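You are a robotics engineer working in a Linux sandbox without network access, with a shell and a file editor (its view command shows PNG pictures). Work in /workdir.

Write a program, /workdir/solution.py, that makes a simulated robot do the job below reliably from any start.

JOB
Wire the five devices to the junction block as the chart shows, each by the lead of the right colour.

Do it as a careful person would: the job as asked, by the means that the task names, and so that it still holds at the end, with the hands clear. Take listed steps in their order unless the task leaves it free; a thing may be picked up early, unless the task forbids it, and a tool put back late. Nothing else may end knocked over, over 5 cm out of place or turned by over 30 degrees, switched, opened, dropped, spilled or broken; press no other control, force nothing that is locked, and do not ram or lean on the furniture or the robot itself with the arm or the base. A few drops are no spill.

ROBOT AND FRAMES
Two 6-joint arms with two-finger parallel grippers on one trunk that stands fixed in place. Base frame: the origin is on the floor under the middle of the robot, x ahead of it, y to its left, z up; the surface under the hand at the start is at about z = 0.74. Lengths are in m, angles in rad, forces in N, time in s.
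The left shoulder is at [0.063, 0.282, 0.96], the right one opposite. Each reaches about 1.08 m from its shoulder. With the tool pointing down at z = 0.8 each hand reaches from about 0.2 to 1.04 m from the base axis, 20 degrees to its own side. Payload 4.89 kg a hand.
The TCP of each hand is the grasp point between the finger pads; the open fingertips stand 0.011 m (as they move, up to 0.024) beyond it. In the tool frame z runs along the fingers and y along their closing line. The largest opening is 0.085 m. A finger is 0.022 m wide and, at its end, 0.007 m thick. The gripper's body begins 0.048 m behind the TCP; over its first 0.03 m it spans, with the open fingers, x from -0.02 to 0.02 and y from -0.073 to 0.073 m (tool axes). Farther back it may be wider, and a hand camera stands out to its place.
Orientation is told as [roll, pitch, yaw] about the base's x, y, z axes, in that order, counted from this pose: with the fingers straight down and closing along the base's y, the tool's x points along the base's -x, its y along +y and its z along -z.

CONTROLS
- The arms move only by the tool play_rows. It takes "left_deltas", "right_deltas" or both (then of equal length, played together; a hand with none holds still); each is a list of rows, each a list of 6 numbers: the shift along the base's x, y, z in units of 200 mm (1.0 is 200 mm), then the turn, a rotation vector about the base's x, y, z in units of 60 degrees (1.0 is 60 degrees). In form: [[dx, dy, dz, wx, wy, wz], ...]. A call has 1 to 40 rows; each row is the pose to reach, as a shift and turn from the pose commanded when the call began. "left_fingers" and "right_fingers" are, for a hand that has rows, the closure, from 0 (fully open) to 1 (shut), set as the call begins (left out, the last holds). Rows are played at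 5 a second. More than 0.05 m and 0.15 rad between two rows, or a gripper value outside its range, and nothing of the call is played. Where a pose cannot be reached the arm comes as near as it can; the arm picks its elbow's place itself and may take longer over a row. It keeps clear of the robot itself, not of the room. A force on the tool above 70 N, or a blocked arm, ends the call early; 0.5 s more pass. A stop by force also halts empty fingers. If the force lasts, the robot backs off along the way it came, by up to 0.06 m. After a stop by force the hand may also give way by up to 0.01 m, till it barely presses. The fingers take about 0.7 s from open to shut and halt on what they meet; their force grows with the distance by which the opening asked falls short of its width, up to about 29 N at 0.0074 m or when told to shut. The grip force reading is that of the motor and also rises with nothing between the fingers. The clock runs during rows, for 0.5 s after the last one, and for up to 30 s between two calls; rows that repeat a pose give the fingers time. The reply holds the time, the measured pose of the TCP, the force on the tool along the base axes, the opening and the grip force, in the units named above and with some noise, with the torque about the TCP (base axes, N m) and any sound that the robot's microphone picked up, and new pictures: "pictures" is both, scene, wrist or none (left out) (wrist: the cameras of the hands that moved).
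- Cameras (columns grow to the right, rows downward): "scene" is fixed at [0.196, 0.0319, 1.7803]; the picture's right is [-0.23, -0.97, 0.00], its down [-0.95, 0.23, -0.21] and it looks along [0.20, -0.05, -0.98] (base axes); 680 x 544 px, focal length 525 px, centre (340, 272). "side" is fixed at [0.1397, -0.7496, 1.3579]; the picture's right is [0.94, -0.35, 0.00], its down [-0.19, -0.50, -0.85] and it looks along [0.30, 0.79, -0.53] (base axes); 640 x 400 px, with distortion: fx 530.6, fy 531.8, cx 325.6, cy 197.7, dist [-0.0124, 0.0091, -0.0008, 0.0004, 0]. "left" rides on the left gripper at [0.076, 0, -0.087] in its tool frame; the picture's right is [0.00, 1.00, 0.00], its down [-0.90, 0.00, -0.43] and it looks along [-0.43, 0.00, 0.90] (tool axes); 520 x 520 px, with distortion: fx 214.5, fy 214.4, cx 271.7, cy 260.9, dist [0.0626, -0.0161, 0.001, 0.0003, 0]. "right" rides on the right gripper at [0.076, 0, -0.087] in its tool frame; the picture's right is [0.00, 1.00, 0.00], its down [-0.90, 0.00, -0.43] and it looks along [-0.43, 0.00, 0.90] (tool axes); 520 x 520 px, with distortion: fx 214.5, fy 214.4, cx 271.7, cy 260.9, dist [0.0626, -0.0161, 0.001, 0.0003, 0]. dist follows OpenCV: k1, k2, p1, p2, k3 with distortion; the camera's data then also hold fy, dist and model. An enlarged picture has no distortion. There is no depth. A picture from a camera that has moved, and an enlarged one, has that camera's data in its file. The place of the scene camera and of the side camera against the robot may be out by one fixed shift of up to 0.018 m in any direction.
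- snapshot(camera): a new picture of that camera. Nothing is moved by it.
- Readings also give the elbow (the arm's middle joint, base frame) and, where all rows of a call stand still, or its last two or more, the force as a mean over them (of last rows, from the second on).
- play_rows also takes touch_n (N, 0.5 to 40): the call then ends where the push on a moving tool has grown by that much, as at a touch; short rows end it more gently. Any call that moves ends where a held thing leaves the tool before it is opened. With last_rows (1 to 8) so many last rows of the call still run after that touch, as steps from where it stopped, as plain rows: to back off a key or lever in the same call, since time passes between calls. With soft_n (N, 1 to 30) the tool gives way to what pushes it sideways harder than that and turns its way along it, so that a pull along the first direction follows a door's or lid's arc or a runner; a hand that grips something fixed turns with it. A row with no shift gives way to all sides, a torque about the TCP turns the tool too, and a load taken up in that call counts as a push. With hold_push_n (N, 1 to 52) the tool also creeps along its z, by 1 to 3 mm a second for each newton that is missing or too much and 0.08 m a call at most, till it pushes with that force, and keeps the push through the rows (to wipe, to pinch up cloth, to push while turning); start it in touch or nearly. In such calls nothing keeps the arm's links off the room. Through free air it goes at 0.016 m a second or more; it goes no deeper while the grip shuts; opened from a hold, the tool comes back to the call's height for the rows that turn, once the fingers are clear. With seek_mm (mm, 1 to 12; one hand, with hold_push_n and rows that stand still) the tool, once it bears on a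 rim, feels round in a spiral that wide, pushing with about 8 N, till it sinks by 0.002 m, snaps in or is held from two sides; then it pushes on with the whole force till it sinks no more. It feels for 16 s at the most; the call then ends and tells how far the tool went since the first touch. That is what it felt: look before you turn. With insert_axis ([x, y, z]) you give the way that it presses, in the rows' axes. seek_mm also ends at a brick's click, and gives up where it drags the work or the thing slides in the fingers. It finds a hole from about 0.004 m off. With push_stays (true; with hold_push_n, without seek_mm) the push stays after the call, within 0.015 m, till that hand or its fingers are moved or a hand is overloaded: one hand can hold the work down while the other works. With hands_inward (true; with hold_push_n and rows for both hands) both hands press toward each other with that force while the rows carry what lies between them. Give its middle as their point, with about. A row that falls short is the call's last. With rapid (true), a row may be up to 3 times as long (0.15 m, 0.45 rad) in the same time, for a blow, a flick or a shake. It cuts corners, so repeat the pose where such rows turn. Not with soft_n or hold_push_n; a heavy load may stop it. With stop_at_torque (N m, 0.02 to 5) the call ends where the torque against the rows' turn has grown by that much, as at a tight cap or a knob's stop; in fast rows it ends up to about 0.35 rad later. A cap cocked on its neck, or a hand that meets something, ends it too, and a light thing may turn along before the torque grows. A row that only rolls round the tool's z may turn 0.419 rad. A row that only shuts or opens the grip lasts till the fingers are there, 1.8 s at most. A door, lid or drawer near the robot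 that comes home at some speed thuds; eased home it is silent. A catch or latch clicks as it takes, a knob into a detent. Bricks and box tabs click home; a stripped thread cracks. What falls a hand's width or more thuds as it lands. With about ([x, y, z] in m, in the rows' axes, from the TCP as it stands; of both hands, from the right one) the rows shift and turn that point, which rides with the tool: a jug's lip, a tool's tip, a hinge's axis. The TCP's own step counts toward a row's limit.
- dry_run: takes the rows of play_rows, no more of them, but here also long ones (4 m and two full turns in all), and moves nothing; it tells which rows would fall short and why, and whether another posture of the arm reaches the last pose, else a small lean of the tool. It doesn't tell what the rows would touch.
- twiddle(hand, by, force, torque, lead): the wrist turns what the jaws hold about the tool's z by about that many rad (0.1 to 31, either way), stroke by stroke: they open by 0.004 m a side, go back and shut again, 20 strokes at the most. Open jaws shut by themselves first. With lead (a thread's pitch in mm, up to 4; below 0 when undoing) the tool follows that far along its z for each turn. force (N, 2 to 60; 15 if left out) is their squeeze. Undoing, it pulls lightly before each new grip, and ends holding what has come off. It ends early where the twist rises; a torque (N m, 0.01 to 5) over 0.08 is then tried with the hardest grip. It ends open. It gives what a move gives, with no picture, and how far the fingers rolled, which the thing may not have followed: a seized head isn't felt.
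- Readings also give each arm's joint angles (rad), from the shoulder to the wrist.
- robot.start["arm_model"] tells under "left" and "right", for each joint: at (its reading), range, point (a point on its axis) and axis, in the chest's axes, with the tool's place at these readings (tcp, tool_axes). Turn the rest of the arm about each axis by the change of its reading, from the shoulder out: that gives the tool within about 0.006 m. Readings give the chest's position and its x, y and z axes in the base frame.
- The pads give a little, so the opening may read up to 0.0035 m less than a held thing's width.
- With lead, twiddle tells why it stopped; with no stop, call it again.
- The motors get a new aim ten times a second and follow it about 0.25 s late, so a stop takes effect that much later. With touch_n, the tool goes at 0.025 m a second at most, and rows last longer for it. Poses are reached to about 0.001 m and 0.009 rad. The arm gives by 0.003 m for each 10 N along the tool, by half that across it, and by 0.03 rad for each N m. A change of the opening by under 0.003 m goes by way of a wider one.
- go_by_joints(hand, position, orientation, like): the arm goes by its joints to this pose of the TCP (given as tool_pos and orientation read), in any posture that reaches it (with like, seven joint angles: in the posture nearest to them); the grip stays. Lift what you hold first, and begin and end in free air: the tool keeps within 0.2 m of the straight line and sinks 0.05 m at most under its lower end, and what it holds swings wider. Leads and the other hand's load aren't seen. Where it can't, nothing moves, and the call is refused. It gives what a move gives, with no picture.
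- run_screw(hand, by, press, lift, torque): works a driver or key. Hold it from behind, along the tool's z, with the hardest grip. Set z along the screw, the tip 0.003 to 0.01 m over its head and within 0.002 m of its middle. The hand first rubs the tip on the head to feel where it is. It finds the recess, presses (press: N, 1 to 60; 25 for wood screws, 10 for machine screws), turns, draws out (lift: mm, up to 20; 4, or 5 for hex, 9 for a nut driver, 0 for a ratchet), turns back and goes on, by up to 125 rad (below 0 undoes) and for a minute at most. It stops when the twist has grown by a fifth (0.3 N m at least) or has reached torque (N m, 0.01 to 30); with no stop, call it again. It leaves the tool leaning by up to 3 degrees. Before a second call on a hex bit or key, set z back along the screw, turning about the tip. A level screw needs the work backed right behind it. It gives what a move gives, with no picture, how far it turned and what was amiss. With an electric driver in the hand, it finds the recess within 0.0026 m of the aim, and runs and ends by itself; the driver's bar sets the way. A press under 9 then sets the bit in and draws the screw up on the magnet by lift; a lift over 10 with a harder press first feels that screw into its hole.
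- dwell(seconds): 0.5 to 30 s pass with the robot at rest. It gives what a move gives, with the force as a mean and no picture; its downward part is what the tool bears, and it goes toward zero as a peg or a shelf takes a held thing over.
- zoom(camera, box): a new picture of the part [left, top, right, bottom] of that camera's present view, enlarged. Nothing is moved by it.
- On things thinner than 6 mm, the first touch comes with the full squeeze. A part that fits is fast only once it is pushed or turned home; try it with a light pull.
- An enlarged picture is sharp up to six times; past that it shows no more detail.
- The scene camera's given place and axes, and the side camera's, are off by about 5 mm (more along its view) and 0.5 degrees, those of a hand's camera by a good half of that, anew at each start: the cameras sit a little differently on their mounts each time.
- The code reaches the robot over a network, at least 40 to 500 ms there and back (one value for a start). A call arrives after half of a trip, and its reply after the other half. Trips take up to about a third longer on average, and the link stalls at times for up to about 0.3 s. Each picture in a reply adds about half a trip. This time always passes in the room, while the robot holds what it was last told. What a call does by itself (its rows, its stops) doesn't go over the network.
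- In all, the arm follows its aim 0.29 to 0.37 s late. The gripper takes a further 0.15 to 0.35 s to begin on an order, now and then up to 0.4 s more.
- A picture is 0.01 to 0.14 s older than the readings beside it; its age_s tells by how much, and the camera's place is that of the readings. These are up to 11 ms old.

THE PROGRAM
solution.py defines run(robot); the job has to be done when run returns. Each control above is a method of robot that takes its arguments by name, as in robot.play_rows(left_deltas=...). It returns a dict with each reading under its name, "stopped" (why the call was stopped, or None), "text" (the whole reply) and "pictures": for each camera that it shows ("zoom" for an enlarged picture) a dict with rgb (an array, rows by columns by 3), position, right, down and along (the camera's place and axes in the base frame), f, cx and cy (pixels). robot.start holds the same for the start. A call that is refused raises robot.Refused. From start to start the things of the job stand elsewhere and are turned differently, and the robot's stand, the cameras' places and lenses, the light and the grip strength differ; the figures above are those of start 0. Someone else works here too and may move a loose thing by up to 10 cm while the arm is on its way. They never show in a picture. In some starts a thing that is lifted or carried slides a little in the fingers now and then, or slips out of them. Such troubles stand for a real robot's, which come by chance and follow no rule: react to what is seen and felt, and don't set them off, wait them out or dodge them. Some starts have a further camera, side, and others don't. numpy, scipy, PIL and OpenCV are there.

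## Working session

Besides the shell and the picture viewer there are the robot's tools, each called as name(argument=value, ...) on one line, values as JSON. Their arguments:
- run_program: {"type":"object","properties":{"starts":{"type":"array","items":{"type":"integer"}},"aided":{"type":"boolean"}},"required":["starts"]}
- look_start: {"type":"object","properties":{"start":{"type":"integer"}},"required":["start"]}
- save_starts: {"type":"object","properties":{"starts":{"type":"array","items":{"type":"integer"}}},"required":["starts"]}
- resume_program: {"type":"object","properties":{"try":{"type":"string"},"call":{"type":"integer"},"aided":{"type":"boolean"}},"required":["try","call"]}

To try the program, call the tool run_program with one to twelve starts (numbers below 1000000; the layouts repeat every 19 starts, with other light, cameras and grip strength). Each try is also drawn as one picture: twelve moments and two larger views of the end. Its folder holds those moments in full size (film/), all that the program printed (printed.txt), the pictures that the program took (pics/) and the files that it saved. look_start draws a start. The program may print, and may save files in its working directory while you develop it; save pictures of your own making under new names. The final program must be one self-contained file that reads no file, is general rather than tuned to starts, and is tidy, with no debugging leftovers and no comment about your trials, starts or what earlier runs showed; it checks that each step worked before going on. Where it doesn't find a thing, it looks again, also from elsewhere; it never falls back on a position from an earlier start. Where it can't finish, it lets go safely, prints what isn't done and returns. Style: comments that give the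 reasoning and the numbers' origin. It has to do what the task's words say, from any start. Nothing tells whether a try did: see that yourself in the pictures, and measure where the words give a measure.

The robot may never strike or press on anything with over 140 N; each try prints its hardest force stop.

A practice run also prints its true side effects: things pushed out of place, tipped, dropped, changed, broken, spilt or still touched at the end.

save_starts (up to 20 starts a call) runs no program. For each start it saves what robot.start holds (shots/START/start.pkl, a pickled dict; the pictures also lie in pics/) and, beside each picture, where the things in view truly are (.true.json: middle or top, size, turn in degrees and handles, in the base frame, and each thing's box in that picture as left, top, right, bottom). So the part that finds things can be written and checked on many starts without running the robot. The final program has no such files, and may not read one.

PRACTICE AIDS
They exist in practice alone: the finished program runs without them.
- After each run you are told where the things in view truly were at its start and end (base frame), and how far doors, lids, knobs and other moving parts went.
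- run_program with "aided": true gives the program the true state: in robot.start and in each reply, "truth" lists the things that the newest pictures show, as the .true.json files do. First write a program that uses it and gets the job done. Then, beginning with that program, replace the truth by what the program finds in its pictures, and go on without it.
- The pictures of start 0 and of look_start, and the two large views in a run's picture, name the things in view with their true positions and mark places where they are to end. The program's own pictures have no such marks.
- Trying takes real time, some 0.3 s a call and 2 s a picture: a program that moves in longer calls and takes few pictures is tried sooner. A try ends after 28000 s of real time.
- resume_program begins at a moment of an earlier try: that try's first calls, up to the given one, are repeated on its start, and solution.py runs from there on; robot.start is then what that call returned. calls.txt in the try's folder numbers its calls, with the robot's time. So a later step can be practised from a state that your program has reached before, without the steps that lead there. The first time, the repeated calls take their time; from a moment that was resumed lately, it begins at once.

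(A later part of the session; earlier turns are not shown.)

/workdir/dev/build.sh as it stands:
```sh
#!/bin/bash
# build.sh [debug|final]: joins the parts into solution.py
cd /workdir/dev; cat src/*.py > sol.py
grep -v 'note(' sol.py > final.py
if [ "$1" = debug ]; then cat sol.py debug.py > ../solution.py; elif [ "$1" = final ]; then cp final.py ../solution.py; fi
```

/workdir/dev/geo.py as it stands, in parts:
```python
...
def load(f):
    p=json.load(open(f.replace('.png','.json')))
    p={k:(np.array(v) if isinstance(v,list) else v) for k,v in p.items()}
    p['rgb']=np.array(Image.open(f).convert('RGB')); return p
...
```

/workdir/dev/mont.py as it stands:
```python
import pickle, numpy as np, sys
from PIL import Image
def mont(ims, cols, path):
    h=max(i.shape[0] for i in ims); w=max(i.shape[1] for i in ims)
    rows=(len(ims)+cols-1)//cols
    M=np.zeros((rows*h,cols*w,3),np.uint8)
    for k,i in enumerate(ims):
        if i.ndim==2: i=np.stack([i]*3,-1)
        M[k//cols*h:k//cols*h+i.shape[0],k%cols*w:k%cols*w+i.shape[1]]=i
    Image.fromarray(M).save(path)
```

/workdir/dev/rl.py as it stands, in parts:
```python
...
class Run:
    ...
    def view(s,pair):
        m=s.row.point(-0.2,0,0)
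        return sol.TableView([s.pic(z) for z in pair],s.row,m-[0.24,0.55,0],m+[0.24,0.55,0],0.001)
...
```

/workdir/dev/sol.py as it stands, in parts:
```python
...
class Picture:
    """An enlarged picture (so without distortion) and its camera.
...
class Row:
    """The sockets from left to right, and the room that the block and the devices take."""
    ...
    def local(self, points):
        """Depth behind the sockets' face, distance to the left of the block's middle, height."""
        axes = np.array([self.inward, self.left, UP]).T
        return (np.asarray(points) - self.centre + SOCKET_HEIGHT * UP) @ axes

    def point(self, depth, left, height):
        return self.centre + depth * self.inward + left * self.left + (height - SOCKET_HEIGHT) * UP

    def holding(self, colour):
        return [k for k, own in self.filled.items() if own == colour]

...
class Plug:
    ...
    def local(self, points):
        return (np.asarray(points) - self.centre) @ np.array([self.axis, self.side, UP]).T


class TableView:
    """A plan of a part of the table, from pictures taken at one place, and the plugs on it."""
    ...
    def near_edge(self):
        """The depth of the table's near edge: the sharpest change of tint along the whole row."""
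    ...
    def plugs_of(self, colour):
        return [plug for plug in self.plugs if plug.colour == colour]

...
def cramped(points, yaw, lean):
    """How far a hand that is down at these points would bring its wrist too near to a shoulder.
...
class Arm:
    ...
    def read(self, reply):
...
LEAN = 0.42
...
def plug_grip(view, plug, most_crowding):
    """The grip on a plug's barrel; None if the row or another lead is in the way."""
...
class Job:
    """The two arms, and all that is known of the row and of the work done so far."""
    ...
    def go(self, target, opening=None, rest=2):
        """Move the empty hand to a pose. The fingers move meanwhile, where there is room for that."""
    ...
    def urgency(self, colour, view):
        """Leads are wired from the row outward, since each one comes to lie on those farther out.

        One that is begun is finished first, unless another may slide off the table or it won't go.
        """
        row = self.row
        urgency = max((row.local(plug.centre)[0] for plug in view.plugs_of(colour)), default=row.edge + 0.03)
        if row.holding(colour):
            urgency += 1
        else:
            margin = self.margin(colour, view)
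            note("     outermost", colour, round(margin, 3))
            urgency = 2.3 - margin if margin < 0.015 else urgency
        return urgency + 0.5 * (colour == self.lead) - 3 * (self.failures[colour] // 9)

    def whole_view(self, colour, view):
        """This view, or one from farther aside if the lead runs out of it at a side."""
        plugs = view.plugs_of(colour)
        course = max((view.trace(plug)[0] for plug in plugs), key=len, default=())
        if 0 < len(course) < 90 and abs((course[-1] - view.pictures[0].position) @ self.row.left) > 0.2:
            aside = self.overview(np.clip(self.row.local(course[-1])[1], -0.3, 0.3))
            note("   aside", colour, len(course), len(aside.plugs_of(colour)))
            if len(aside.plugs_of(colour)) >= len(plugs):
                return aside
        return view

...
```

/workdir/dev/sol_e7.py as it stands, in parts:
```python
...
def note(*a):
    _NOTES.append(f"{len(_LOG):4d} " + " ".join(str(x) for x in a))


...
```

```bash
cd /workdir/dev; ls; cat geo.py | head -40; cat ov.py
```

```text
base.py
build.sh
debug.py
e1.py
e2.py
e3.py
e4.py
e5.py
e6.py
e7.py
exp_lift.py
exp_reach.py
final.py
final_v6.py
final_v8.py
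final_v9.py
first.py
geo.py
hand.pkl
lint.py
mk5.sh
mkexp.py
mont.py
nn.sh
ov.py
ovu.py
rl.py
scenes.py
sheet.py
sol.py
sol_e7.py
src
src_v1
src_v2
src_v3
src_v4
src_v5
src_v6
src_v7
src_v8
src_v9
t_ba.py
t_ba2.py
t_chart.py
t_chart2.py
t_chart3.py
t_chart4.py
t_chart5.py
t_col.py
t_dis.py
t_end.py
t_end2.py
t_exp.py
t_first.py
t_half.py
t_half2.py
t_hand.py
t_hand2.py
t_hand3.py
t_hand4.py
t_hand5.py
t_lab.py
t_lay.py
t_lay2.py
t_log.py
t_off.py
t_plan.py
t_reach.py
t_risk.py
t_row.py
t_shifts.py
t_short.py
t_side.py
t_stops.py
t_tab.py
t_top.py
t_tr.py
t_tru.py
t_wov.py
x.py
import json, numpy as np, cv2, glob, pickle
from PIL import Image
from mont import mont
def load(f):
    p=json.load(open(f.replace('.png','.json')))
    p={k:(np.array(v) if isinstance(v,list) else v) for k,v in p.items()}
    p['rgb']=np.array(Image.open(f).convert('RGB')); return p
def proj(p,X):
    X=np.asarray(X,float); d=X-p['position']
    x=d@p['right']/(d@p['along']); y=d@p['down']/(d@p['along'])
    if 'dist' in p and p['dist'] is not None:
        k1,k2,p1,p2,k3=p['dist']; r2=x*x+y*y; s=1+k1*r2+k2*r2**2+k3*r2**3
        x,y=x*s+2*p1*x*y+p2*(r2+2*x*x), y*s+p1*(r2+2*y*y)+2*p2*x*y
    return np.stack([p['f']*x+p['cx'],p.get('fy',p['f'])*y+p['cy']],-1)
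def rect(p,O,U,V,w,h,res):
    u,v=np.meshgrid(np.arange(w)*res,np.arange(h)*res)
    X=np.array(O)+u[...,None]*np.array(U)+v[...,None]*np.array(V)
    q=proj(p,X).astype(np.float32)
    return cv2.remap(p['rgb'],q[...,0],q[...,1],cv2.INTER_CUBIC)
def ray(p,uv):
    K=np.array([[p['f'],0,p['cx']],[0,p.get('fy',p['f']),p['cy']],[0,0,1]])
    n=cv2.undistortPoints(np.array(uv,float).reshape(-1,1,2),K,p.get('dist'))[0,0]
    d=n[0]*p['right']+n[1]*p['down']+p['along']; return d/np.linalg.norm(d)
def tri(obs):
    A=np.zeros((3,3));b=np.zeros(3)
    for p,uv in obs:
        d=ray(p,uv);M=np.eye(3)-np.outer(d,d);A+=M;b+=M@p['position']
    return np.linalg.solve(A,b)
"""ov.py RUN:call ... : overviews at (or just before) those calls; RUN:lo-hi all between"""
from rl import *
ims=[]
for a in sys.argv[1:]:
    r,c=a.split(':');R=Run(r);ov=R.overviews()
    sel=[]
    for q in c.split(','):
        if '-' in q:
            lo,hi=map(int,q.split('-'));sel+=[p for p in ov if lo-2<=p[0]['n']<=hi]
        else: sel.append([p for p in ov if p[0]['n']<=int(q)][-1])
    for pair in sel:
        m=R.row.point(-0.2,0,0)
        pts=sol.grid(m+[0.23,0.47,0.004],(0,-1,0),(-1,0,0),625,280,0.0015)
        im=np.zeros((280,625,3),np.uint8)
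        for z in pair:
            p=R.pic(z);h=p.holds(pts,1);im[h]=np.clip(p.sample(pts)[h]*1.3,0,255)
        cv2.putText(im,f"{r[-2:]} n={pair[1]['n']}",(4,270),0,0.55,(0,255,0),1);ims.append(im)
mont(ims,3,'../v/a.png')
```

```bash
cd /workdir/dev; python3 - <<'E'
p='src/50_job.py'
s=open(p).read()
old=s[s.index('        One that is begun is finished first'):s.index('    def whole_view')]
new='''        One that is begun is finished first, unless another may slide off the table or it won't go.
        Of two at the edge, one that can be taken as it lies goes first: a shift may let a lead's
        other end drop over the edge, and when that end is drawn up it knocks the other lead off.
        """
        row, plugs = self.row, view.plugs_of(colour)
        urgency = max((row.local(plug.centre)[0] for plug in plugs), default=row.edge + 0.03)
        if row.holding(colour):
            urgency += 1
        else:
            margin = self.margin(colour, view)
            note("     outermost", colour, round(margin, 3))
            if margin < 0.015:
                handy = any(plug_grip(view, plug, 0.5) and not cramped(plug.centre, plug.yaw, LEAN) for plug in plugs)
                urgency = 2.3 - margin + 0.2 * handy
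        return urgency + 0.5 * (colour == self.lead) - 3 * (self.failures[colour] // 9)

'''
open(p,'w').write(s.replace(old,new))
E
./build.sh; python3 lint.py; diff final_v9.py final.py
cat > t_ord.py <<'E'
from geo import *
import sol,sys
sol.note=lambda *a: print(*a)
c=-0.01
ys=[0.37,0.28,0.19]+[0.1155-0.033*i for i in range(8)]+[-0.2,-0.3]
for r,ns in (('034_start232',(33,34)),('034_start232',(37,38)),('031_start137',(37,38)),('021_start99',(37,38))):
    row=sol.Row(np.array([(0.564,c+y,0.78) for y in ys]),3)
    pics=[sol.Picture(load(f'../runs/{r}/pics/{n:03d}_zoom.png')) for n in ns]
    m=row.point(-0.2,0,0)
    mk=lambda: sol.TableView(pics,row,m-[0.24,0.55,0],m+[0.24,0.55,0],0.001)
    row.edge=mk().near_edge(); view=mk()
    job=sol.Job.__new__(sol.Job); job.row=row; job.lead=None; job.failures=dict.fromkeys(sol.TINTS,0)
    print(r,row.edge,{k:round(float(job.urgency(k,view)),3) for k in sol.TINTS})
E
python3 t_ord.py 2>&1 | grep -v outermost
```

```text
unused run
undefined []
1552 lines
1432a1433,1434
>         Of two at the edge, one that can be taken as it lies goes first: a shift may let a lead's
>         other end drop over the edge, and when that end is drawn up it knocks the other lead off.
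1434,1435c1436,1437
<         row = self.row
<         urgency = max((row.local(plug.centre)[0] for plug in view.plugs_of(colour)), default=row.edge + 0.03)
---
>         row, plugs = self.row, view.plugs_of(colour)
>         urgency = max((row.local(plug.centre)[0] for plug in plugs), default=row.edge + 0.03)
1440c1442,1444
<             urgency = 2.3 - margin if margin < 0.015 else urgency
---
>             if margin < 0.015:
>                 handy = any(plug_grip(view, plug, 0.5) and not cramped(plug.centre, plug.yaw, LEAN) for plug in plugs)
>                 urgency = 2.3 - margin + 0.2 * handy
   blue plug [0.29480695 0.00824746 0.747     ] 1.03 score 1.59 room 0.045 crowding 0.0 covered 0
   red plug [0.25955529 0.1775204  0.747     ] -1.06 score 1.6 room 0.045 crowding 0.0 covered 0
   red plug [0.30403032 0.19253454 0.747     ] -1.14 score 1.58 room 0.045 crowding 0.32 covered 0
034_start232 -0.3529999999999999 {'yellow': -0.104, 'blue': 2.557, 'red': 2.352, 'green': -0.206, 'white': -0.094}
   blue plug [0.29500172 0.0083947  0.747     ] 1.02 score 1.59 room 0.045 crowding 0.0 covered 0
   red plug [0.25964858 0.1776392  0.747     ] -1.07 score 1.6 room 0.045 crowding 0.0 covered 0
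   red plug [0.30440868 0.19276263 0.747     ] -1.12 score 1.58 room 0.045 crowding 0.36 covered 0
034_start232 -0.3529999999999999 {'yellow': -0.104, 'blue': 2.567, 'red': 2.365, 'green': -0.206, 'white': -0.094}
   blue plug [ 0.3340964  -0.01275635  0.747     ] 1.02 score 1.59 room 0.045 crowding 0.0 covered 0
   red plug [0.26343861 0.17765348 0.747     ] -1.08 score 1.6 room 0.045 crowding 0.0 covered 0
   red plug [0.30778297 0.19256882 0.747     ] -1.14 score 1.58 room 0.045 crowding 0.38 covered 0
031_start137 -0.3499999999999999 {'yellow': -0.102, 'blue': 2.55, 'red': 2.348, 'green': -0.204, 'white': -0.096}
   blue plug [ 0.33063658 -0.01269906  0.747     ] 1.03 score 1.6 room 0.045 crowding 0.0 covered 0
   red plug [0.25768216 0.18098902 0.747     ] -1.06 score 1.59 room 0.045 crowding 0.0 covered 0
   red plug [0.30279893 0.19632523 0.747     ] -1.14 score 1.59 room 0.045 crowding 0.37 covered 0
021_start99 -0.3559999999999999 {'yellow': -0.104, 'blue': 2.547, 'red': 2.365, 'green': -0.207, 'white': -0.096}
```

```bash
cd /workdir/dev; ./build.sh final; cp final.py final_v10.py; rm -rf src_v10; cp -r src src_v10; cmp ../solution.py final_v10.py && grep -c "note(" ../solution.py; python3 -c "import ast;ast.parse(open('../solution.py').read());print('ok')"; awk 'length>120' ../solution.py | wc -l; ls ../runs | grep -E "start(28[5-9]|29[0-9]|3[0-9][0-9])$"
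```

```text
0
ok
0
```

run_program(starts=[285,286,289,290,292,308,293,296,327,301,302,303], aided=false)

```text
start 285: the program ran to its end; ended at 980 s after 319 calls; force stops 0; side effects: none; picture: runs/036_start285/film.png
truly, at the start (base frame, m): yellow lead middle [0.569, 0.233, 0.743]; yellow plug middle [0.511, 0.107, 0.747], turned 101.0 degrees; yellow plug middle [0.549, 0.085, 0.747], turned 1.0 degrees; blue lead middle [0.504, -0.249, 0.745]; blue plug middle [0.489, -0.105, 0.747], turned -8.0 degrees; blue plug middle [0.536, -0.112, 0.747], turned -126.0 degrees; red lead middle [0.332, 0.068, 0.743]; red plug middle [0.297, -0.074, 0.747], turned 99.0 degrees; red plug middle [0.341, -0.078, 0.747], turned 136.0 degrees; green lead middle [0.425, 0.148, 0.743]; green plug middle [0.332, 0.036, 0.747], turned -66.0 degrees; green plug middle [0.369, 0.014, 0.747], turned 23.0 degrees; white lead middle [0.431, -0.213, 0.743]; white plug middle [0.392, -0.071, 0.747], turned 172.0 degrees; white plug middle [0.422, -0.072, 0.747], turned 76.0 degrees; wiring chart middle [0.838, 0.008, 0.873], turned -90.0 degrees
truly, at the end (base frame, m): yellow lead middle [0.472, 0.159, 0.755]; yellow plug middle [0.595, 0.023, 0.78], turned -100.0 degrees; yellow plug middle [0.595, 0.31, 0.779], turned -168.0 degrees; blue lead middle [0.476, 0.06, 0.761]; blue plug middle [0.595, -0.077, 0.78], turned -96.0 degrees; blue plug middle [0.595, 0.22, 0.78], turned 99.0 degrees; red lead middle [0.475, 0.01, 0.757]; red plug middle [0.595, -0.142, 0.78], turned -90.0 degrees; red plug middle [0.595, 0.13, 0.78], turned -90.0 degrees; green lead middle [0.466, -0.134, 0.757]; green plug middle [0.595, -0.26, 0.78], turned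 -93.0 degrees; green plug middle [0.595, -0.011, 0.78], turned -83.0 degrees; white lead middle [0.465, -0.239, 0.758]; white plug middle [0.595, -0.11, 0.78], turned -60.0 degrees; white plug middle [0.595, -0.36, 0.779], turned -79.0 degrees
All five devices are wired as the chart shows.

start 286: the program ran to its end; ended at 1137 s after 409 calls; force stops 0; side effects: none; picture: runs/036_start286/film.png
truly, at the start (base frame, m): yellow lead middle [0.513, 0.248, 0.743]; yellow plug middle [0.49, 0.103, 0.747], turned 127.0 degrees; yellow plug middle [0.534, 0.103, 0.747], turned 41.0 degrees; blue lead middle [0.383, -0.292, 0.745]; blue plug middle [0.313, -0.157, 0.748], turned -56.0 degrees; blue plug middle [0.373, -0.151, 0.748], turned -114.0 degrees; red lead middle [0.281, 0.188, 0.743]; red plug middle [0.247, 0.042, 0.747], turned 68.0 degrees; red plug middle [0.298, 0.047, 0.747], turned 35.0 degrees; green lead middle [0.359, 0.265, 0.745]; green plug middle [0.343, 0.119, 0.747], turned -171.0 degrees; green plug middle [0.389, 0.131, 0.748], turned -10.0 degrees; white lead middle [0.387, -0.205, 0.743]; white plug middle [0.46, -0.078, 0.747], turned 96.0 degrees; white plug middle [0.494, -0.107, 0.747], turned 19.0 degrees; wiring chart middle [0.785, -0.106, 0.873], turned -92.0 degrees
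truly, at the end (base frame, m): yellow lead middle [0.423, 0.213, 0.759]; yellow plug middle [0.545, 0.073, 0.78], turned 125.0 degrees; yellow plug middle [0.545, 0.36, 0.78], turned 91.0 degrees; blue lead middle [0.425, 0.127, 0.757]; blue plug middle [0.545, 0.27, 0.78], turned 1.0 degrees; blue plug middle [0.545, -0.026, 0.78], turned -89.0 degrees; red lead middle [0.419, 0.043, 0.758]; red plug middle [0.544, -0.092, 0.781], turned -83.0 degrees; red plug middle [0.545, 0.18, 0.78], turned -97.0 degrees; green lead middle [0.416, -0.083, 0.762]; green plug middle [0.545, 0.039, 0.78], turned 92.0 degrees; green plug middle [0.545, -0.21, 0.78], turned 95.0 degrees; white lead middle [0.416, -0.184, 0.756]; white plug middle [0.545, -0.06, 0.78], turned -14.0 degrees; white plug middle [0.545, -0.31, 0.78], turned 65.0 degrees
All five devices are wired as the chart shows.

start 289: the program ran to its end; ended at 1029 s after 387 calls; force stops 0; side effects: none; picture: runs/036_start289/film.png
truly, at the start (base frame, m): yellow lead middle [0.443, 0.246, 0.743]; yellow plug middle [0.419, 0.102, 0.747], turned 126.0 degrees; yellow plug middle [0.463, 0.101, 0.747], turned 40.0 degrees; blue lead middle [0.244, -0.122, 0.742]; blue plug middle [0.299, 0.013, 0.747], turned -26.0 degrees; blue plug middle [0.336, -0.009, 0.747], turned -26.0 degrees; red lead middle [0.225, 0.315, 0.739]; red plug middle [0.264, 0.177, 0.747], turned -151.0 degrees; red plug middle [0.309, 0.192, 0.747], turned -156.0 degrees; green lead middle [0.353, 0.265, 0.743]; green plug middle [0.317, 0.123, 0.747], turned 73.0 degrees; green plug middle [0.36, 0.119, 0.747], turned 49.0 degrees; white lead middle [0.498, -0.299, 0.743]; white plug middle [0.431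, -0.172, 0.747], turned -177.0 degrees; white plug middle [0.47, -0.154, 0.747], turned 42.0 degrees; wiring chart middle [0.77, -0.038, 0.873], turned -86.0 degrees
truly, at the end (base frame, m): yellow lead middle [0.421, 0.218, 0.759]; yellow plug middle [0.545, 0.072, 0.78], turned -84.0 degrees; yellow plug middle [0.545, 0.36, 0.78], turned 63.0 degrees; blue lead middle [0.424, 0.119, 0.757]; blue plug middle [0.545, 0.27, 0.78], turned -87.0 degrees; blue plug middle [0.545, -0.026, 0.78], turned -88.0 degrees; red lead middle [0.419, 0.043, 0.756]; red plug middle [0.545, -0.092, 0.78], turned 101.0 degrees; red plug middle [0.545, 0.18, 0.78], turned -93.0 degrees; green lead middle [0.416, -0.081, 0.76]; green plug middle [0.545, -0.21, 0.78], turned -94.0 degrees; green plug middle [0.545, 0.039, 0.78], turned 89.0 degrees; white lead middle [0.416, -0.18, 0.758]; white plug middle [0.545, -0.06, 0.78], turned -81.0 degrees; white plug middle [0.545, -0.31, 0.78], turned -59.0 degrees
All five devices are wired as the chart shows.

start 290: the program ran to its end; ended at 981 s after 295 calls; force stops 0; side effects: none; picture: runs/036_start290/film.png
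truly, at the start (base frame, m): yellow lead middle [0.421, 0.139, 0.743]; yellow plug middle [0.388, -0.003, 0.747], turned 147.0 degrees; yellow plug middle [0.433, -0.007, 0.747], turned 28.0 degrees; blue lead middle [0.411, -0.283, 0.745]; blue plug middle [0.324, -0.161, 0.747], turned -153.0 degrees; blue plug middle [0.367, -0.148, 0.747], turned -159.0 degrees; red lead middle [0.315, 0.296, 0.743]; red plug middle [0.257, 0.16, 0.747], turned 55.0 degrees; red plug middle [0.289, 0.155, 0.747], turned 137.0 degrees; green lead middle [0.404, 0.206, 0.748]; green plug middle [0.452, 0.07, 0.747], turned -156.0 degrees; green plug middle [0.499, 0.099, 0.747], turned -134.0 degrees; white lead middle [0.5, -0.29, 0.744]; white plug middle [0.492, -0.147, 0.747], turned 162.0 degrees; white plug middle [0.535, -0.147, 0.747], turned 165.0 degrees; wiring chart middle [0.783, -0.036, 0.873], turned -81.0 degrees
truly, at the end (base frame, m): yellow lead middle [0.421, 0.215, 0.758]; yellow plug middle [0.545, 0.073, 0.78], turned -109.0 degrees; yellow plug middle [0.545, 0.36, 0.78], turned -102.0 degrees; blue lead middle [0.425, 0.121, 0.755]; blue plug middle [0.545, 0.27, 0.78], turned 89.0 degrees; blue plug middle [0.545, -0.026, 0.78], turned -87.0 degrees; red lead middle [0.421, 0.056, 0.762]; red plug middle [0.544, -0.092, 0.781], turned 84.0 degrees; red plug middle [0.545, 0.18, 0.781], turned -65.0 degrees; green lead middle [0.419, -0.089, 0.765]; green plug middle [0.545, -0.21, 0.78], turned -91.0 degrees; green plug middle [0.545, 0.039, 0.78], turned 87.0 degrees; white lead middle [0.417, -0.183, 0.755]; white plug middle [0.545, -0.06, 0.78], turned -40.0 degrees; white plug middle [0.545, -0.31, 0.78], turned 85.0 degrees
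All five devices are wired as the chart shows.

start 292: the program ran to its end; ended at 1034 s after 375 calls; force stops 0; side effects: none; picture: runs/036_start292/film.png
truly, at the start (base frame, m): yellow lead middle [0.62, 0.333, 0.743]; yellow plug middle [0.566, 0.198, 0.747], turned 114.0 degrees; yellow plug middle [0.609, 0.188, 0.747], turned 28.0 degrees; blue lead middle [0.567, -0.151, 0.743]; blue plug middle [0.479, -0.063, 0.747], turned 28.0 degrees; blue plug middle [0.495, -0.008, 0.747], turned 68.0 degrees; red lead middle [0.419, 0.121, 0.743]; red plug middle [0.356, -0.008, 0.747], turned 105.0 degrees; red plug middle [0.397, -0.025, 0.747], turned 60.0 degrees; green lead middle [0.459, 0.272, 0.744]; green plug middle [0.433, 0.126, 0.747], turned -59.0 degrees; green plug middle [0.479, 0.13, 0.747], turned 30.0 degrees; white lead middle [0.547, -0.239, 0.744]; white plug middle [0.484, -0.109, 0.747], turned 115.0 degrees; white plug middle [0.529, -0.093, 0.747], turned -163.0 degrees; wiring chart middle [0.871, 0.009, 0.873], turned -87.0 degrees
truly, at the end (base frame, m): yellow lead middle [0.524, 0.204, 0.756]; yellow plug middle [0.645, 0.073, 0.78], turned -118.0 degrees; yellow plug middle [0.645, 0.36, 0.78], turned 94.0 degrees; blue lead middle [0.525, 0.121, 0.757]; blue plug middle [0.645, 0.27, 0.78], turned -89.0 degrees; blue plug middle [0.645, -0.026, 0.78], turned -86.0 degrees; red lead middle [0.52, 0.044, 0.758]; red plug middle [0.645, -0.092, 0.78], turned 161.0 degrees; red plug middle [0.645, 0.18, 0.78], turned 139.0 degrees; green lead middle [0.516, -0.084, 0.757]; green plug middle [0.645, -0.21, 0.78], turned -92.0 degrees; green plug middle [0.645, 0.04, 0.78], turned 89.0 degrees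; white lead middle [0.517, -0.187, 0.754]; white plug middle [0.645, -0.06, 0.78], turned -96.0 degrees; white plug middle [0.645, -0.31, 0.78], turned -67.0 degrees
All five devices are wired as the chart shows.

start 308: the program ran to its end; ended at 834 s after 302 calls; force stops 0; side effects: none; picture: runs/036_start308/film.png
truly, at the start (base frame, m): yellow lead middle [0.443, 0.246, 0.743]; yellow plug middle [0.419, 0.102, 0.747], turned 126.0 degrees; yellow plug middle [0.463, 0.101, 0.747], turned 40.0 degrees; blue lead middle [0.244, -0.122, 0.742]; blue plug middle [0.299, 0.013, 0.747], turned -26.0 degrees; blue plug middle [0.336, -0.009, 0.747], turned -26.0 degrees; red lead middle [0.225, 0.315, 0.739]; red plug middle [0.264, 0.177, 0.747], turned -151.0 degrees; red plug middle [0.309, 0.192, 0.747], turned -156.0 degrees; green lead middle [0.353, 0.265, 0.743]; green plug middle [0.317, 0.123, 0.747], turned 73.0 degrees; green plug middle [0.36, 0.119, 0.747], turned 49.0 degrees; white lead middle [0.498, -0.299, 0.743]; white plug middle [0.431, -0.172, 0.747], turned -177.0 degrees; white plug middle [0.47, -0.154, 0.747], turned 42.0 degrees; wiring chart middle [0.77, -0.038, 0.873], turned -86.0 degrees
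truly, at the end (base frame, m): yellow lead middle [0.422, 0.218, 0.758]; yellow plug middle [0.545, 0.073, 0.78], turned 110.0 degrees; yellow plug middle [0.545, 0.36, 0.78], turned 147.0 degrees; blue lead middle [0.425, 0.121, 0.755]; blue plug middle [0.545, 0.27, 0.78], turned 15.0 degrees; blue plug middle [0.545, -0.026, 0.78], turned -88.0 degrees; red lead middle [0.422, 0.037, 0.756]; red plug middle [0.545, -0.092, 0.78], turned 90.0 degrees; red plug middle [0.545, 0.18, 0.78], turned 90.0 degrees; green lead middle [0.419, -0.078, 0.758]; green plug middle [0.545, -0.21, 0.78], turned -104.0 degrees; green plug middle [0.545, 0.04, 0.78], turned -89.0 degrees; white lead middle [0.416, -0.179, 0.756]; white plug middle [0.545, -0.059, 0.78], turned -76.0 degrees; white plug middle [0.545, -0.31, 0.78], turned 79.0 degrees
All five devices are wired as the chart shows.

start 293: the program ran to its end; ended at 969 s after 339 calls; force stops 0; side effects: none; picture: runs/036_start293/film.png
truly, at the start (base frame, m): yellow lead middle [0.41, 0.121, 0.746]; yellow plug middle [0.436, -0.02, 0.747], turned 163.0 degrees; yellow plug middle [0.478, -0.006, 0.747], turned 37.0 degrees; blue lead middle [0.309, -0.249, 0.743]; blue plug middle [0.291, -0.104, 0.747], turned 20.0 degrees; blue plug middle [0.335, -0.105, 0.747], turned 50.0 degrees; red lead middle [0.313, 0.121, 0.743]; red plug middle [0.286, -0.004, 0.747], turned 61.0 degrees; red plug middle [0.324, -0.026, 0.747], turned 120.0 degrees; green lead middle [0.422, 0.282, 0.743]; green plug middle [0.334, 0.165, 0.747], turned 57.0 degrees; green plug middle [0.373, 0.144, 0.747], turned 25.0 degrees; white lead middle [0.516, -0.257, 0.743]; white plug middle [0.449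, -0.139, 0.747], turned -166.0 degrees; white plug middle [0.483, -0.112, 0.747], turned 57.0 degrees; wiring chart middle [0.758, 0.031, 0.873], turned -89.0 degrees
truly, at the end (base frame, m): yellow lead middle [0.42, 0.213, 0.756]; yellow plug middle [0.545, 0.073, 0.78], turned -91.0 degrees; yellow plug middle [0.545, 0.36, 0.78], turned -93.0 degrees; blue lead middle [0.423, 0.121, 0.758]; blue plug middle [0.545, 0.27, 0.78], turned -91.0 degrees; blue plug middle [0.545, -0.026, 0.78], turned 89.0 degrees; red lead middle [0.422, 0.026, 0.76]; red plug middle [0.545, -0.092, 0.78], turned -93.0 degrees; red plug middle [0.545, 0.18, 0.781], turned 82.0 degrees; green lead middle [0.416, -0.082, 0.756]; green plug middle [0.544, -0.209, 0.78], turned -95.0 degrees; green plug middle [0.545, 0.039, 0.78], turned 92.0 degrees; white lead middle [0.417, -0.172, 0.757]; white plug middle [0.545, -0.06, 0.78], turned -82.0 degrees; white plug middle [0.545, -0.31, 0.78], turned 86.0 degrees
All five devices are wired as the chart shows.

start 296: the program ran to its end; ended at 976 s after 297 calls; force stops 0; side effects: none; picture: runs/036_start296/film.png
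truly, at the start (base frame, m): yellow lead middle [0.495, 0.202, 0.743]; yellow plug middle [0.479, 0.059, 0.747], turned 44.0 degrees; yellow plug middle [0.513, 0.056, 0.747], turned 49.0 degrees; blue lead middle [0.301, -0.162, 0.743]; blue plug middle [0.273, -0.019, 0.747], turned 24.0 degrees; blue plug middle [0.317, -0.017, 0.747], turned 54.0 degrees; red lead middle [0.421, 0.121, 0.743]; red plug middle [0.355, -0.012, 0.747], turned 49.0 degrees; red plug middle [0.399, -0.02, 0.747], turned 74.0 degrees; green lead middle [0.301, 0.242, 0.743]; green plug middle [0.321, 0.097, 0.747], turned 134.0 degrees; green plug middle [0.363, 0.11, 0.747], turned 63.0 degrees; white lead middle [0.451, -0.338, 0.743]; white plug middle [0.426, -0.195, 0.747], turned 141.0 degrees; white plug middle [0.469, -0.194, 0.747], turned 33.0 degrees; wiring chart middle [0.763, -0.026, 0.873], turned -90.0 degrees
truly, at the end (base frame, m): yellow lead middle [0.422, 0.216, 0.755]; yellow plug middle [0.545, 0.073, 0.78], turned 94.0 degrees; yellow plug middle [0.545, 0.36, 0.78], turned 93.0 degrees; blue lead middle [0.424, 0.121, 0.759]; blue plug middle [0.545, 0.27, 0.78], turned -89.0 degrees; blue plug middle [0.545, -0.026, 0.78], turned 85.0 degrees; red lead middle [0.419, 0.04, 0.755]; red plug middle [0.545, -0.092, 0.78], turned 90.0 degrees; red plug middle [0.545, 0.179, 0.78], turned -94.0 degrees; green lead middle [0.416, -0.083, 0.757]; green plug middle [0.545, -0.21, 0.78], turned -93.0 degrees; green plug middle [0.545, 0.039, 0.78], turned 84.0 degrees; white lead middle [0.417, -0.185, 0.753]; white plug middle [0.545, -0.06, 0.78], turned 82.0 degrees; white plug middle [0.544, -0.31, 0.779], turned -73.0 degrees
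All five devices are wired as the chart shows.

start 327: the program ran to its end; ended at 956 s after 377 calls; force stops 0; side effects: none; picture: runs/036_start327/film.png
truly, at the start (base frame, m): yellow lead middle [0.443, 0.246, 0.743]; yellow plug middle [0.419, 0.102, 0.747], turned 126.0 degrees; yellow plug middle [0.463, 0.101, 0.747], turned 40.0 degrees; blue lead middle [0.244, -0.122, 0.742]; blue plug middle [0.299, 0.013, 0.747], turned -26.0 degrees; blue plug middle [0.336, -0.009, 0.747], turned -26.0 degrees; red lead middle [0.225, 0.315, 0.739]; red plug middle [0.264, 0.177, 0.747], turned -151.0 degrees; red plug middle [0.309, 0.192, 0.747], turned -156.0 degrees; green lead middle [0.353, 0.265, 0.743]; green plug middle [0.317, 0.123, 0.747], turned 73.0 degrees; green plug middle [0.36, 0.119, 0.747], turned 49.0 degrees; white lead middle [0.498, -0.299, 0.743]; white plug middle [0.431, -0.172, 0.747], turned -177.0 degrees; white plug middle [0.47, -0.154, 0.747], turned 42.0 degrees; wiring chart middle [0.77, -0.038, 0.873], turned -86.0 degrees
truly, at the end (base frame, m): yellow lead middle [0.421, 0.219, 0.759]; yellow plug middle [0.545, 0.073, 0.78], turned 92.0 degrees; yellow plug middle [0.545, 0.36, 0.78], turned 95.0 degrees; blue lead middle [0.435, 0.112, 0.758]; blue plug middle [0.545, 0.27, 0.78], turned 92.0 degrees; blue plug middle [0.545, -0.026, 0.78], turned -87.0 degrees; red lead middle [0.42, 0.049, 0.755]; red plug middle [0.545, -0.092, 0.78], turned -147.0 degrees; red plug middle [0.545, 0.18, 0.78], turned 92.0 degrees; green lead middle [0.416, -0.089, 0.757]; green plug middle [0.545, -0.21, 0.78], turned -152.0 degrees; green plug middle [0.545, 0.04, 0.78], turned 80.0 degrees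; white lead middle [0.416, -0.18, 0.756]; white plug middle [0.545, -0.06, 0.78], turned 83.0 degrees; white plug middle [0.545, -0.31, 0.78], turned -78.0 degrees
All five devices are wired as the chart shows.

start 301: the program ran to its end; ended at 959 s after 316 calls; force stops 0; side effects: none; picture: runs/036_start301/film.png
truly, at the start (base frame, m): yellow lead middle [0.484, 0.28, 0.743]; yellow plug middle [0.528, 0.148, 0.748], turned -36.0 degrees; yellow plug middle [0.545, 0.144, 0.747], turned 43.0 degrees; blue lead middle [0.451, -0.169, 0.743]; blue plug middle [0.367, -0.05, 0.747], turned 48.0 degrees; blue plug middle [0.407, -0.03, 0.747], turned 78.0 degrees; red lead middle [0.37, 0.27, 0.743]; red plug middle [0.313, 0.135, 0.747], turned 62.0 degrees; red plug middle [0.355, 0.124, 0.747], turned 89.0 degrees; green lead middle [0.477, 0.201, 0.745]; green plug middle [0.441, 0.058, 0.747], turned 166.0 degrees; green plug middle [0.486, 0.058, 0.747], turned 159.0 degrees; white lead middle [0.544, -0.308, 0.744]; white plug middle [0.466, -0.184, 0.748], turned -115.0 degrees; white plug middle [0.508, -0.167, 0.747], turned 73.0 degrees; wiring chart middle [0.848, -0.077, 0.873], turned -86.0 degrees
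truly, at the end (base frame, m): yellow lead middle [0.472, 0.214, 0.756]; yellow plug middle [0.595, 0.073, 0.78], turned -97.0 degrees; yellow plug middle [0.595, 0.359, 0.78], turned 95.0 degrees; blue lead middle [0.474, 0.121, 0.758]; blue plug middle [0.595, 0.27, 0.78], turned 72.0 degrees; blue plug middle [0.595, -0.026, 0.78], turned 61.0 degrees; red lead middle [0.47, 0.042, 0.761]; red plug middle [0.595, -0.093, 0.78], turned 88.0 degrees; red plug middle [0.595, 0.18, 0.78], turned 91.0 degrees; green lead middle [0.466, -0.081, 0.759]; green plug middle [0.594, -0.21, 0.78], turned -82.0 degrees; green plug middle [0.595, 0.039, 0.78], turned 95.0 degrees; white lead middle [0.466, -0.186, 0.757]; white plug middle [0.595, -0.06, 0.78], turned -93.0 degrees; white plug middle [0.595, -0.31, 0.78], turned 49.0 degrees
All five devices are wired as the chart shows.

start 302: the program ran to its end; ended at 1278 s after 461 calls; force stops 0; side effects: none; picture: runs/036_start302/film.png
truly, at the start (base frame, m): yellow lead middle [0.531, 0.29, 0.743]; yellow plug middle [0.48, 0.159, 0.747], turned 109.0 degrees; yellow plug middle [0.521, 0.142, 0.747], turned 7.0 degrees; blue lead middle [0.443, -0.215, 0.743]; blue plug middle [0.441, -0.104, 0.747], turned 55.0 degrees; blue plug middle [0.477, -0.079, 0.747], turned 77.0 degrees; red lead middle [0.382, 0.105, 0.743]; red plug middle [0.274, 0.006, 0.747], turned 94.0 degrees; red plug middle [0.308, -0.021, 0.747], turned 116.0 degrees; green lead middle [0.414, 0.14, 0.745]; green plug middle [0.362, 0.003, 0.747], turned -179.0 degrees; green plug middle [0.406, -0.005, 0.747], turned 163.0 degrees; white lead middle [0.505, -0.391, 0.743]; white plug middle [0.451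, -0.256, 0.747], turned 170.0 degrees; white plug middle [0.494, -0.246, 0.747], turned 49.0 degrees; wiring chart middle [0.774, -0.095, 0.873], turned -85.0 degrees
truly, at the end (base frame, m): yellow lead middle [0.423, 0.16, 0.755]; yellow plug middle [0.545, 0.023, 0.78], turned -120.0 degrees; yellow plug middle [0.545, 0.31, 0.78], turned 95.0 degrees; blue lead middle [0.438, 0.043, 0.761]; blue plug middle [0.545, -0.076, 0.78], turned -93.0 degrees; blue plug middle [0.545, 0.22, 0.78], turned -81.0 degrees; red lead middle [0.419, -0.004, 0.759]; red plug middle [0.545, -0.142, 0.78], turned -91.0 degrees; red plug middle [0.545, 0.13, 0.78], turned 96.0 degrees; green lead middle [0.416, -0.132, 0.757]; green plug middle [0.545, -0.26, 0.78], turned -92.0 degrees; green plug middle [0.545, -0.01, 0.78], turned -90.0 degrees; white lead middle [0.417, -0.237, 0.755]; white plug middle [0.545, -0.11, 0.78], turned -134.0 degrees; white plug middle [0.545, -0.36, 0.78], turned -80.0 degrees
All five devices are wired as the chart shows.

start 303: the program ran to its end; ended at 842 s after 280 calls; force stops 0; side effects: none; picture: runs/036_start303/film.png
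truly, at the start (base frame, m): yellow lead middle [0.427, 0.247, 0.743]; yellow plug middle [0.47, 0.107, 0.747], turned 147.0 degrees; yellow plug middle [0.509, 0.126, 0.747], turned 69.0 degrees; blue lead middle [0.412, -0.145, 0.743]; blue plug middle [0.447, -0.049, 0.747], turned 41.0 degrees; blue plug middle [0.489, -0.033, 0.747], turned 62.0 degrees; red lead middle [0.333, 0.217, 0.745]; red plug middle [0.255, 0.091, 0.747], turned 152.0 degrees; red plug middle [0.327, 0.069, 0.747], turned 180.0 degrees; green lead middle [0.307, 0.065, 0.743]; green plug middle [0.268, -0.076, 0.747], turned 129.0 degrees; green plug middle [0.312, -0.08, 0.747], turned 45.0 degrees; white lead middle [0.453, -0.327, 0.743]; white plug middle [0.405, -0.189, 0.747], turned 168.0 degrees; white plug middle [0.448, -0.181, 0.747], turned 44.0 degrees; wiring chart middle [0.806, -0.048, 0.873], turned -89.0 degrees
truly, at the end (base frame, m): yellow lead middle [0.425, 0.177, 0.758]; yellow plug middle [0.545, 0.023, 0.78], turned 90.0 degrees; yellow plug middle [0.545, 0.31, 0.78], turned 95.0 degrees; blue lead middle [0.47, 0.081, 0.76]; blue plug middle [0.545, -0.076, 0.78], turned -71.0 degrees; blue plug middle [0.545, 0.22, 0.78], turned 86.0 degrees; red lead middle [0.421, -0.002, 0.753]; red plug middle [0.545, -0.142, 0.78], turned -93.0 degrees; red plug middle [0.545, 0.13, 0.78], turned -173.0 degrees; green lead middle [0.416, -0.135, 0.757]; green plug middle [0.545, -0.26, 0.78], turned 86.0 degrees; green plug middle [0.545, -0.01, 0.78], turned 94.0 degrees; white lead middle [0.416, -0.235, 0.757]; white plug middle [0.545, -0.11, 0.78], turned 64.0 degrees; white plug middle [0.545, -0.36, 0.78], turned -92.0 degrees
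All five devices are wired as the chart shows.
```

```bash
cd /workdir; cmp solution.py runs/036_start303/solution.py && cmp solution.py dev/final_v10.py && echo "solution.py is the one that ran"; grep -nE "open\(|pickle|truth|note\(|start [0-9]" solution.py; python3 - <<'E'
from PIL import Image, ImageDraw
import glob
o=Image.new('RGB',(4*480,3*384))
for i,d in enumerate(sorted(glob.glob('runs/036_*'))):
    m=Image.open(sorted(glob.glob(d+'/film/*.png'))[-1]).convert('RGB').crop((110,0,530,336)).resize((480,384),Image.LANCZOS)
    ImageDraw.Draw(m).text((4,4),d[-3:],fill=(0,255,0))
    o.paste(m,((i%4)*480,(i//4)*384))
o.save('v/a.png')
E
```

```text
solution.py is the one that ran
```

View /workdir/v/a.png

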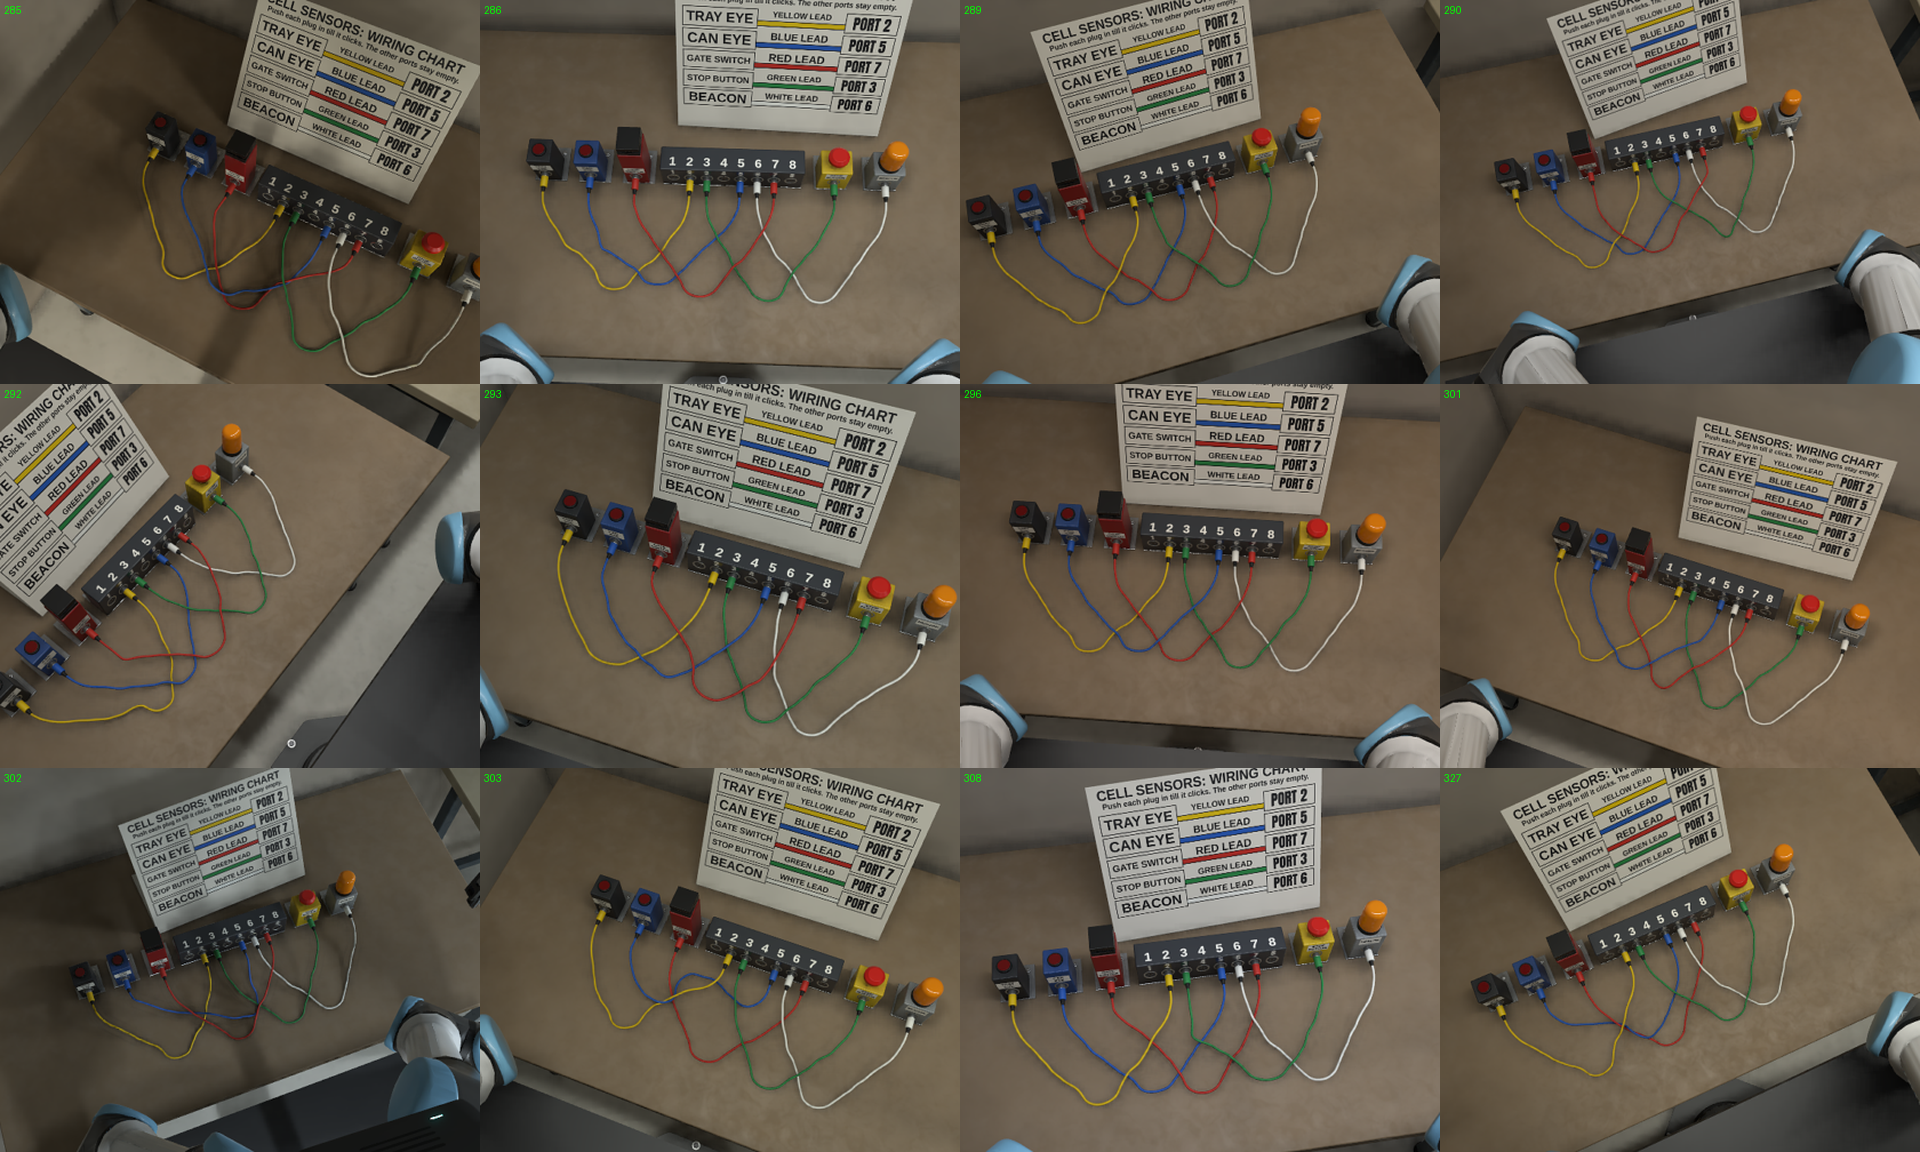

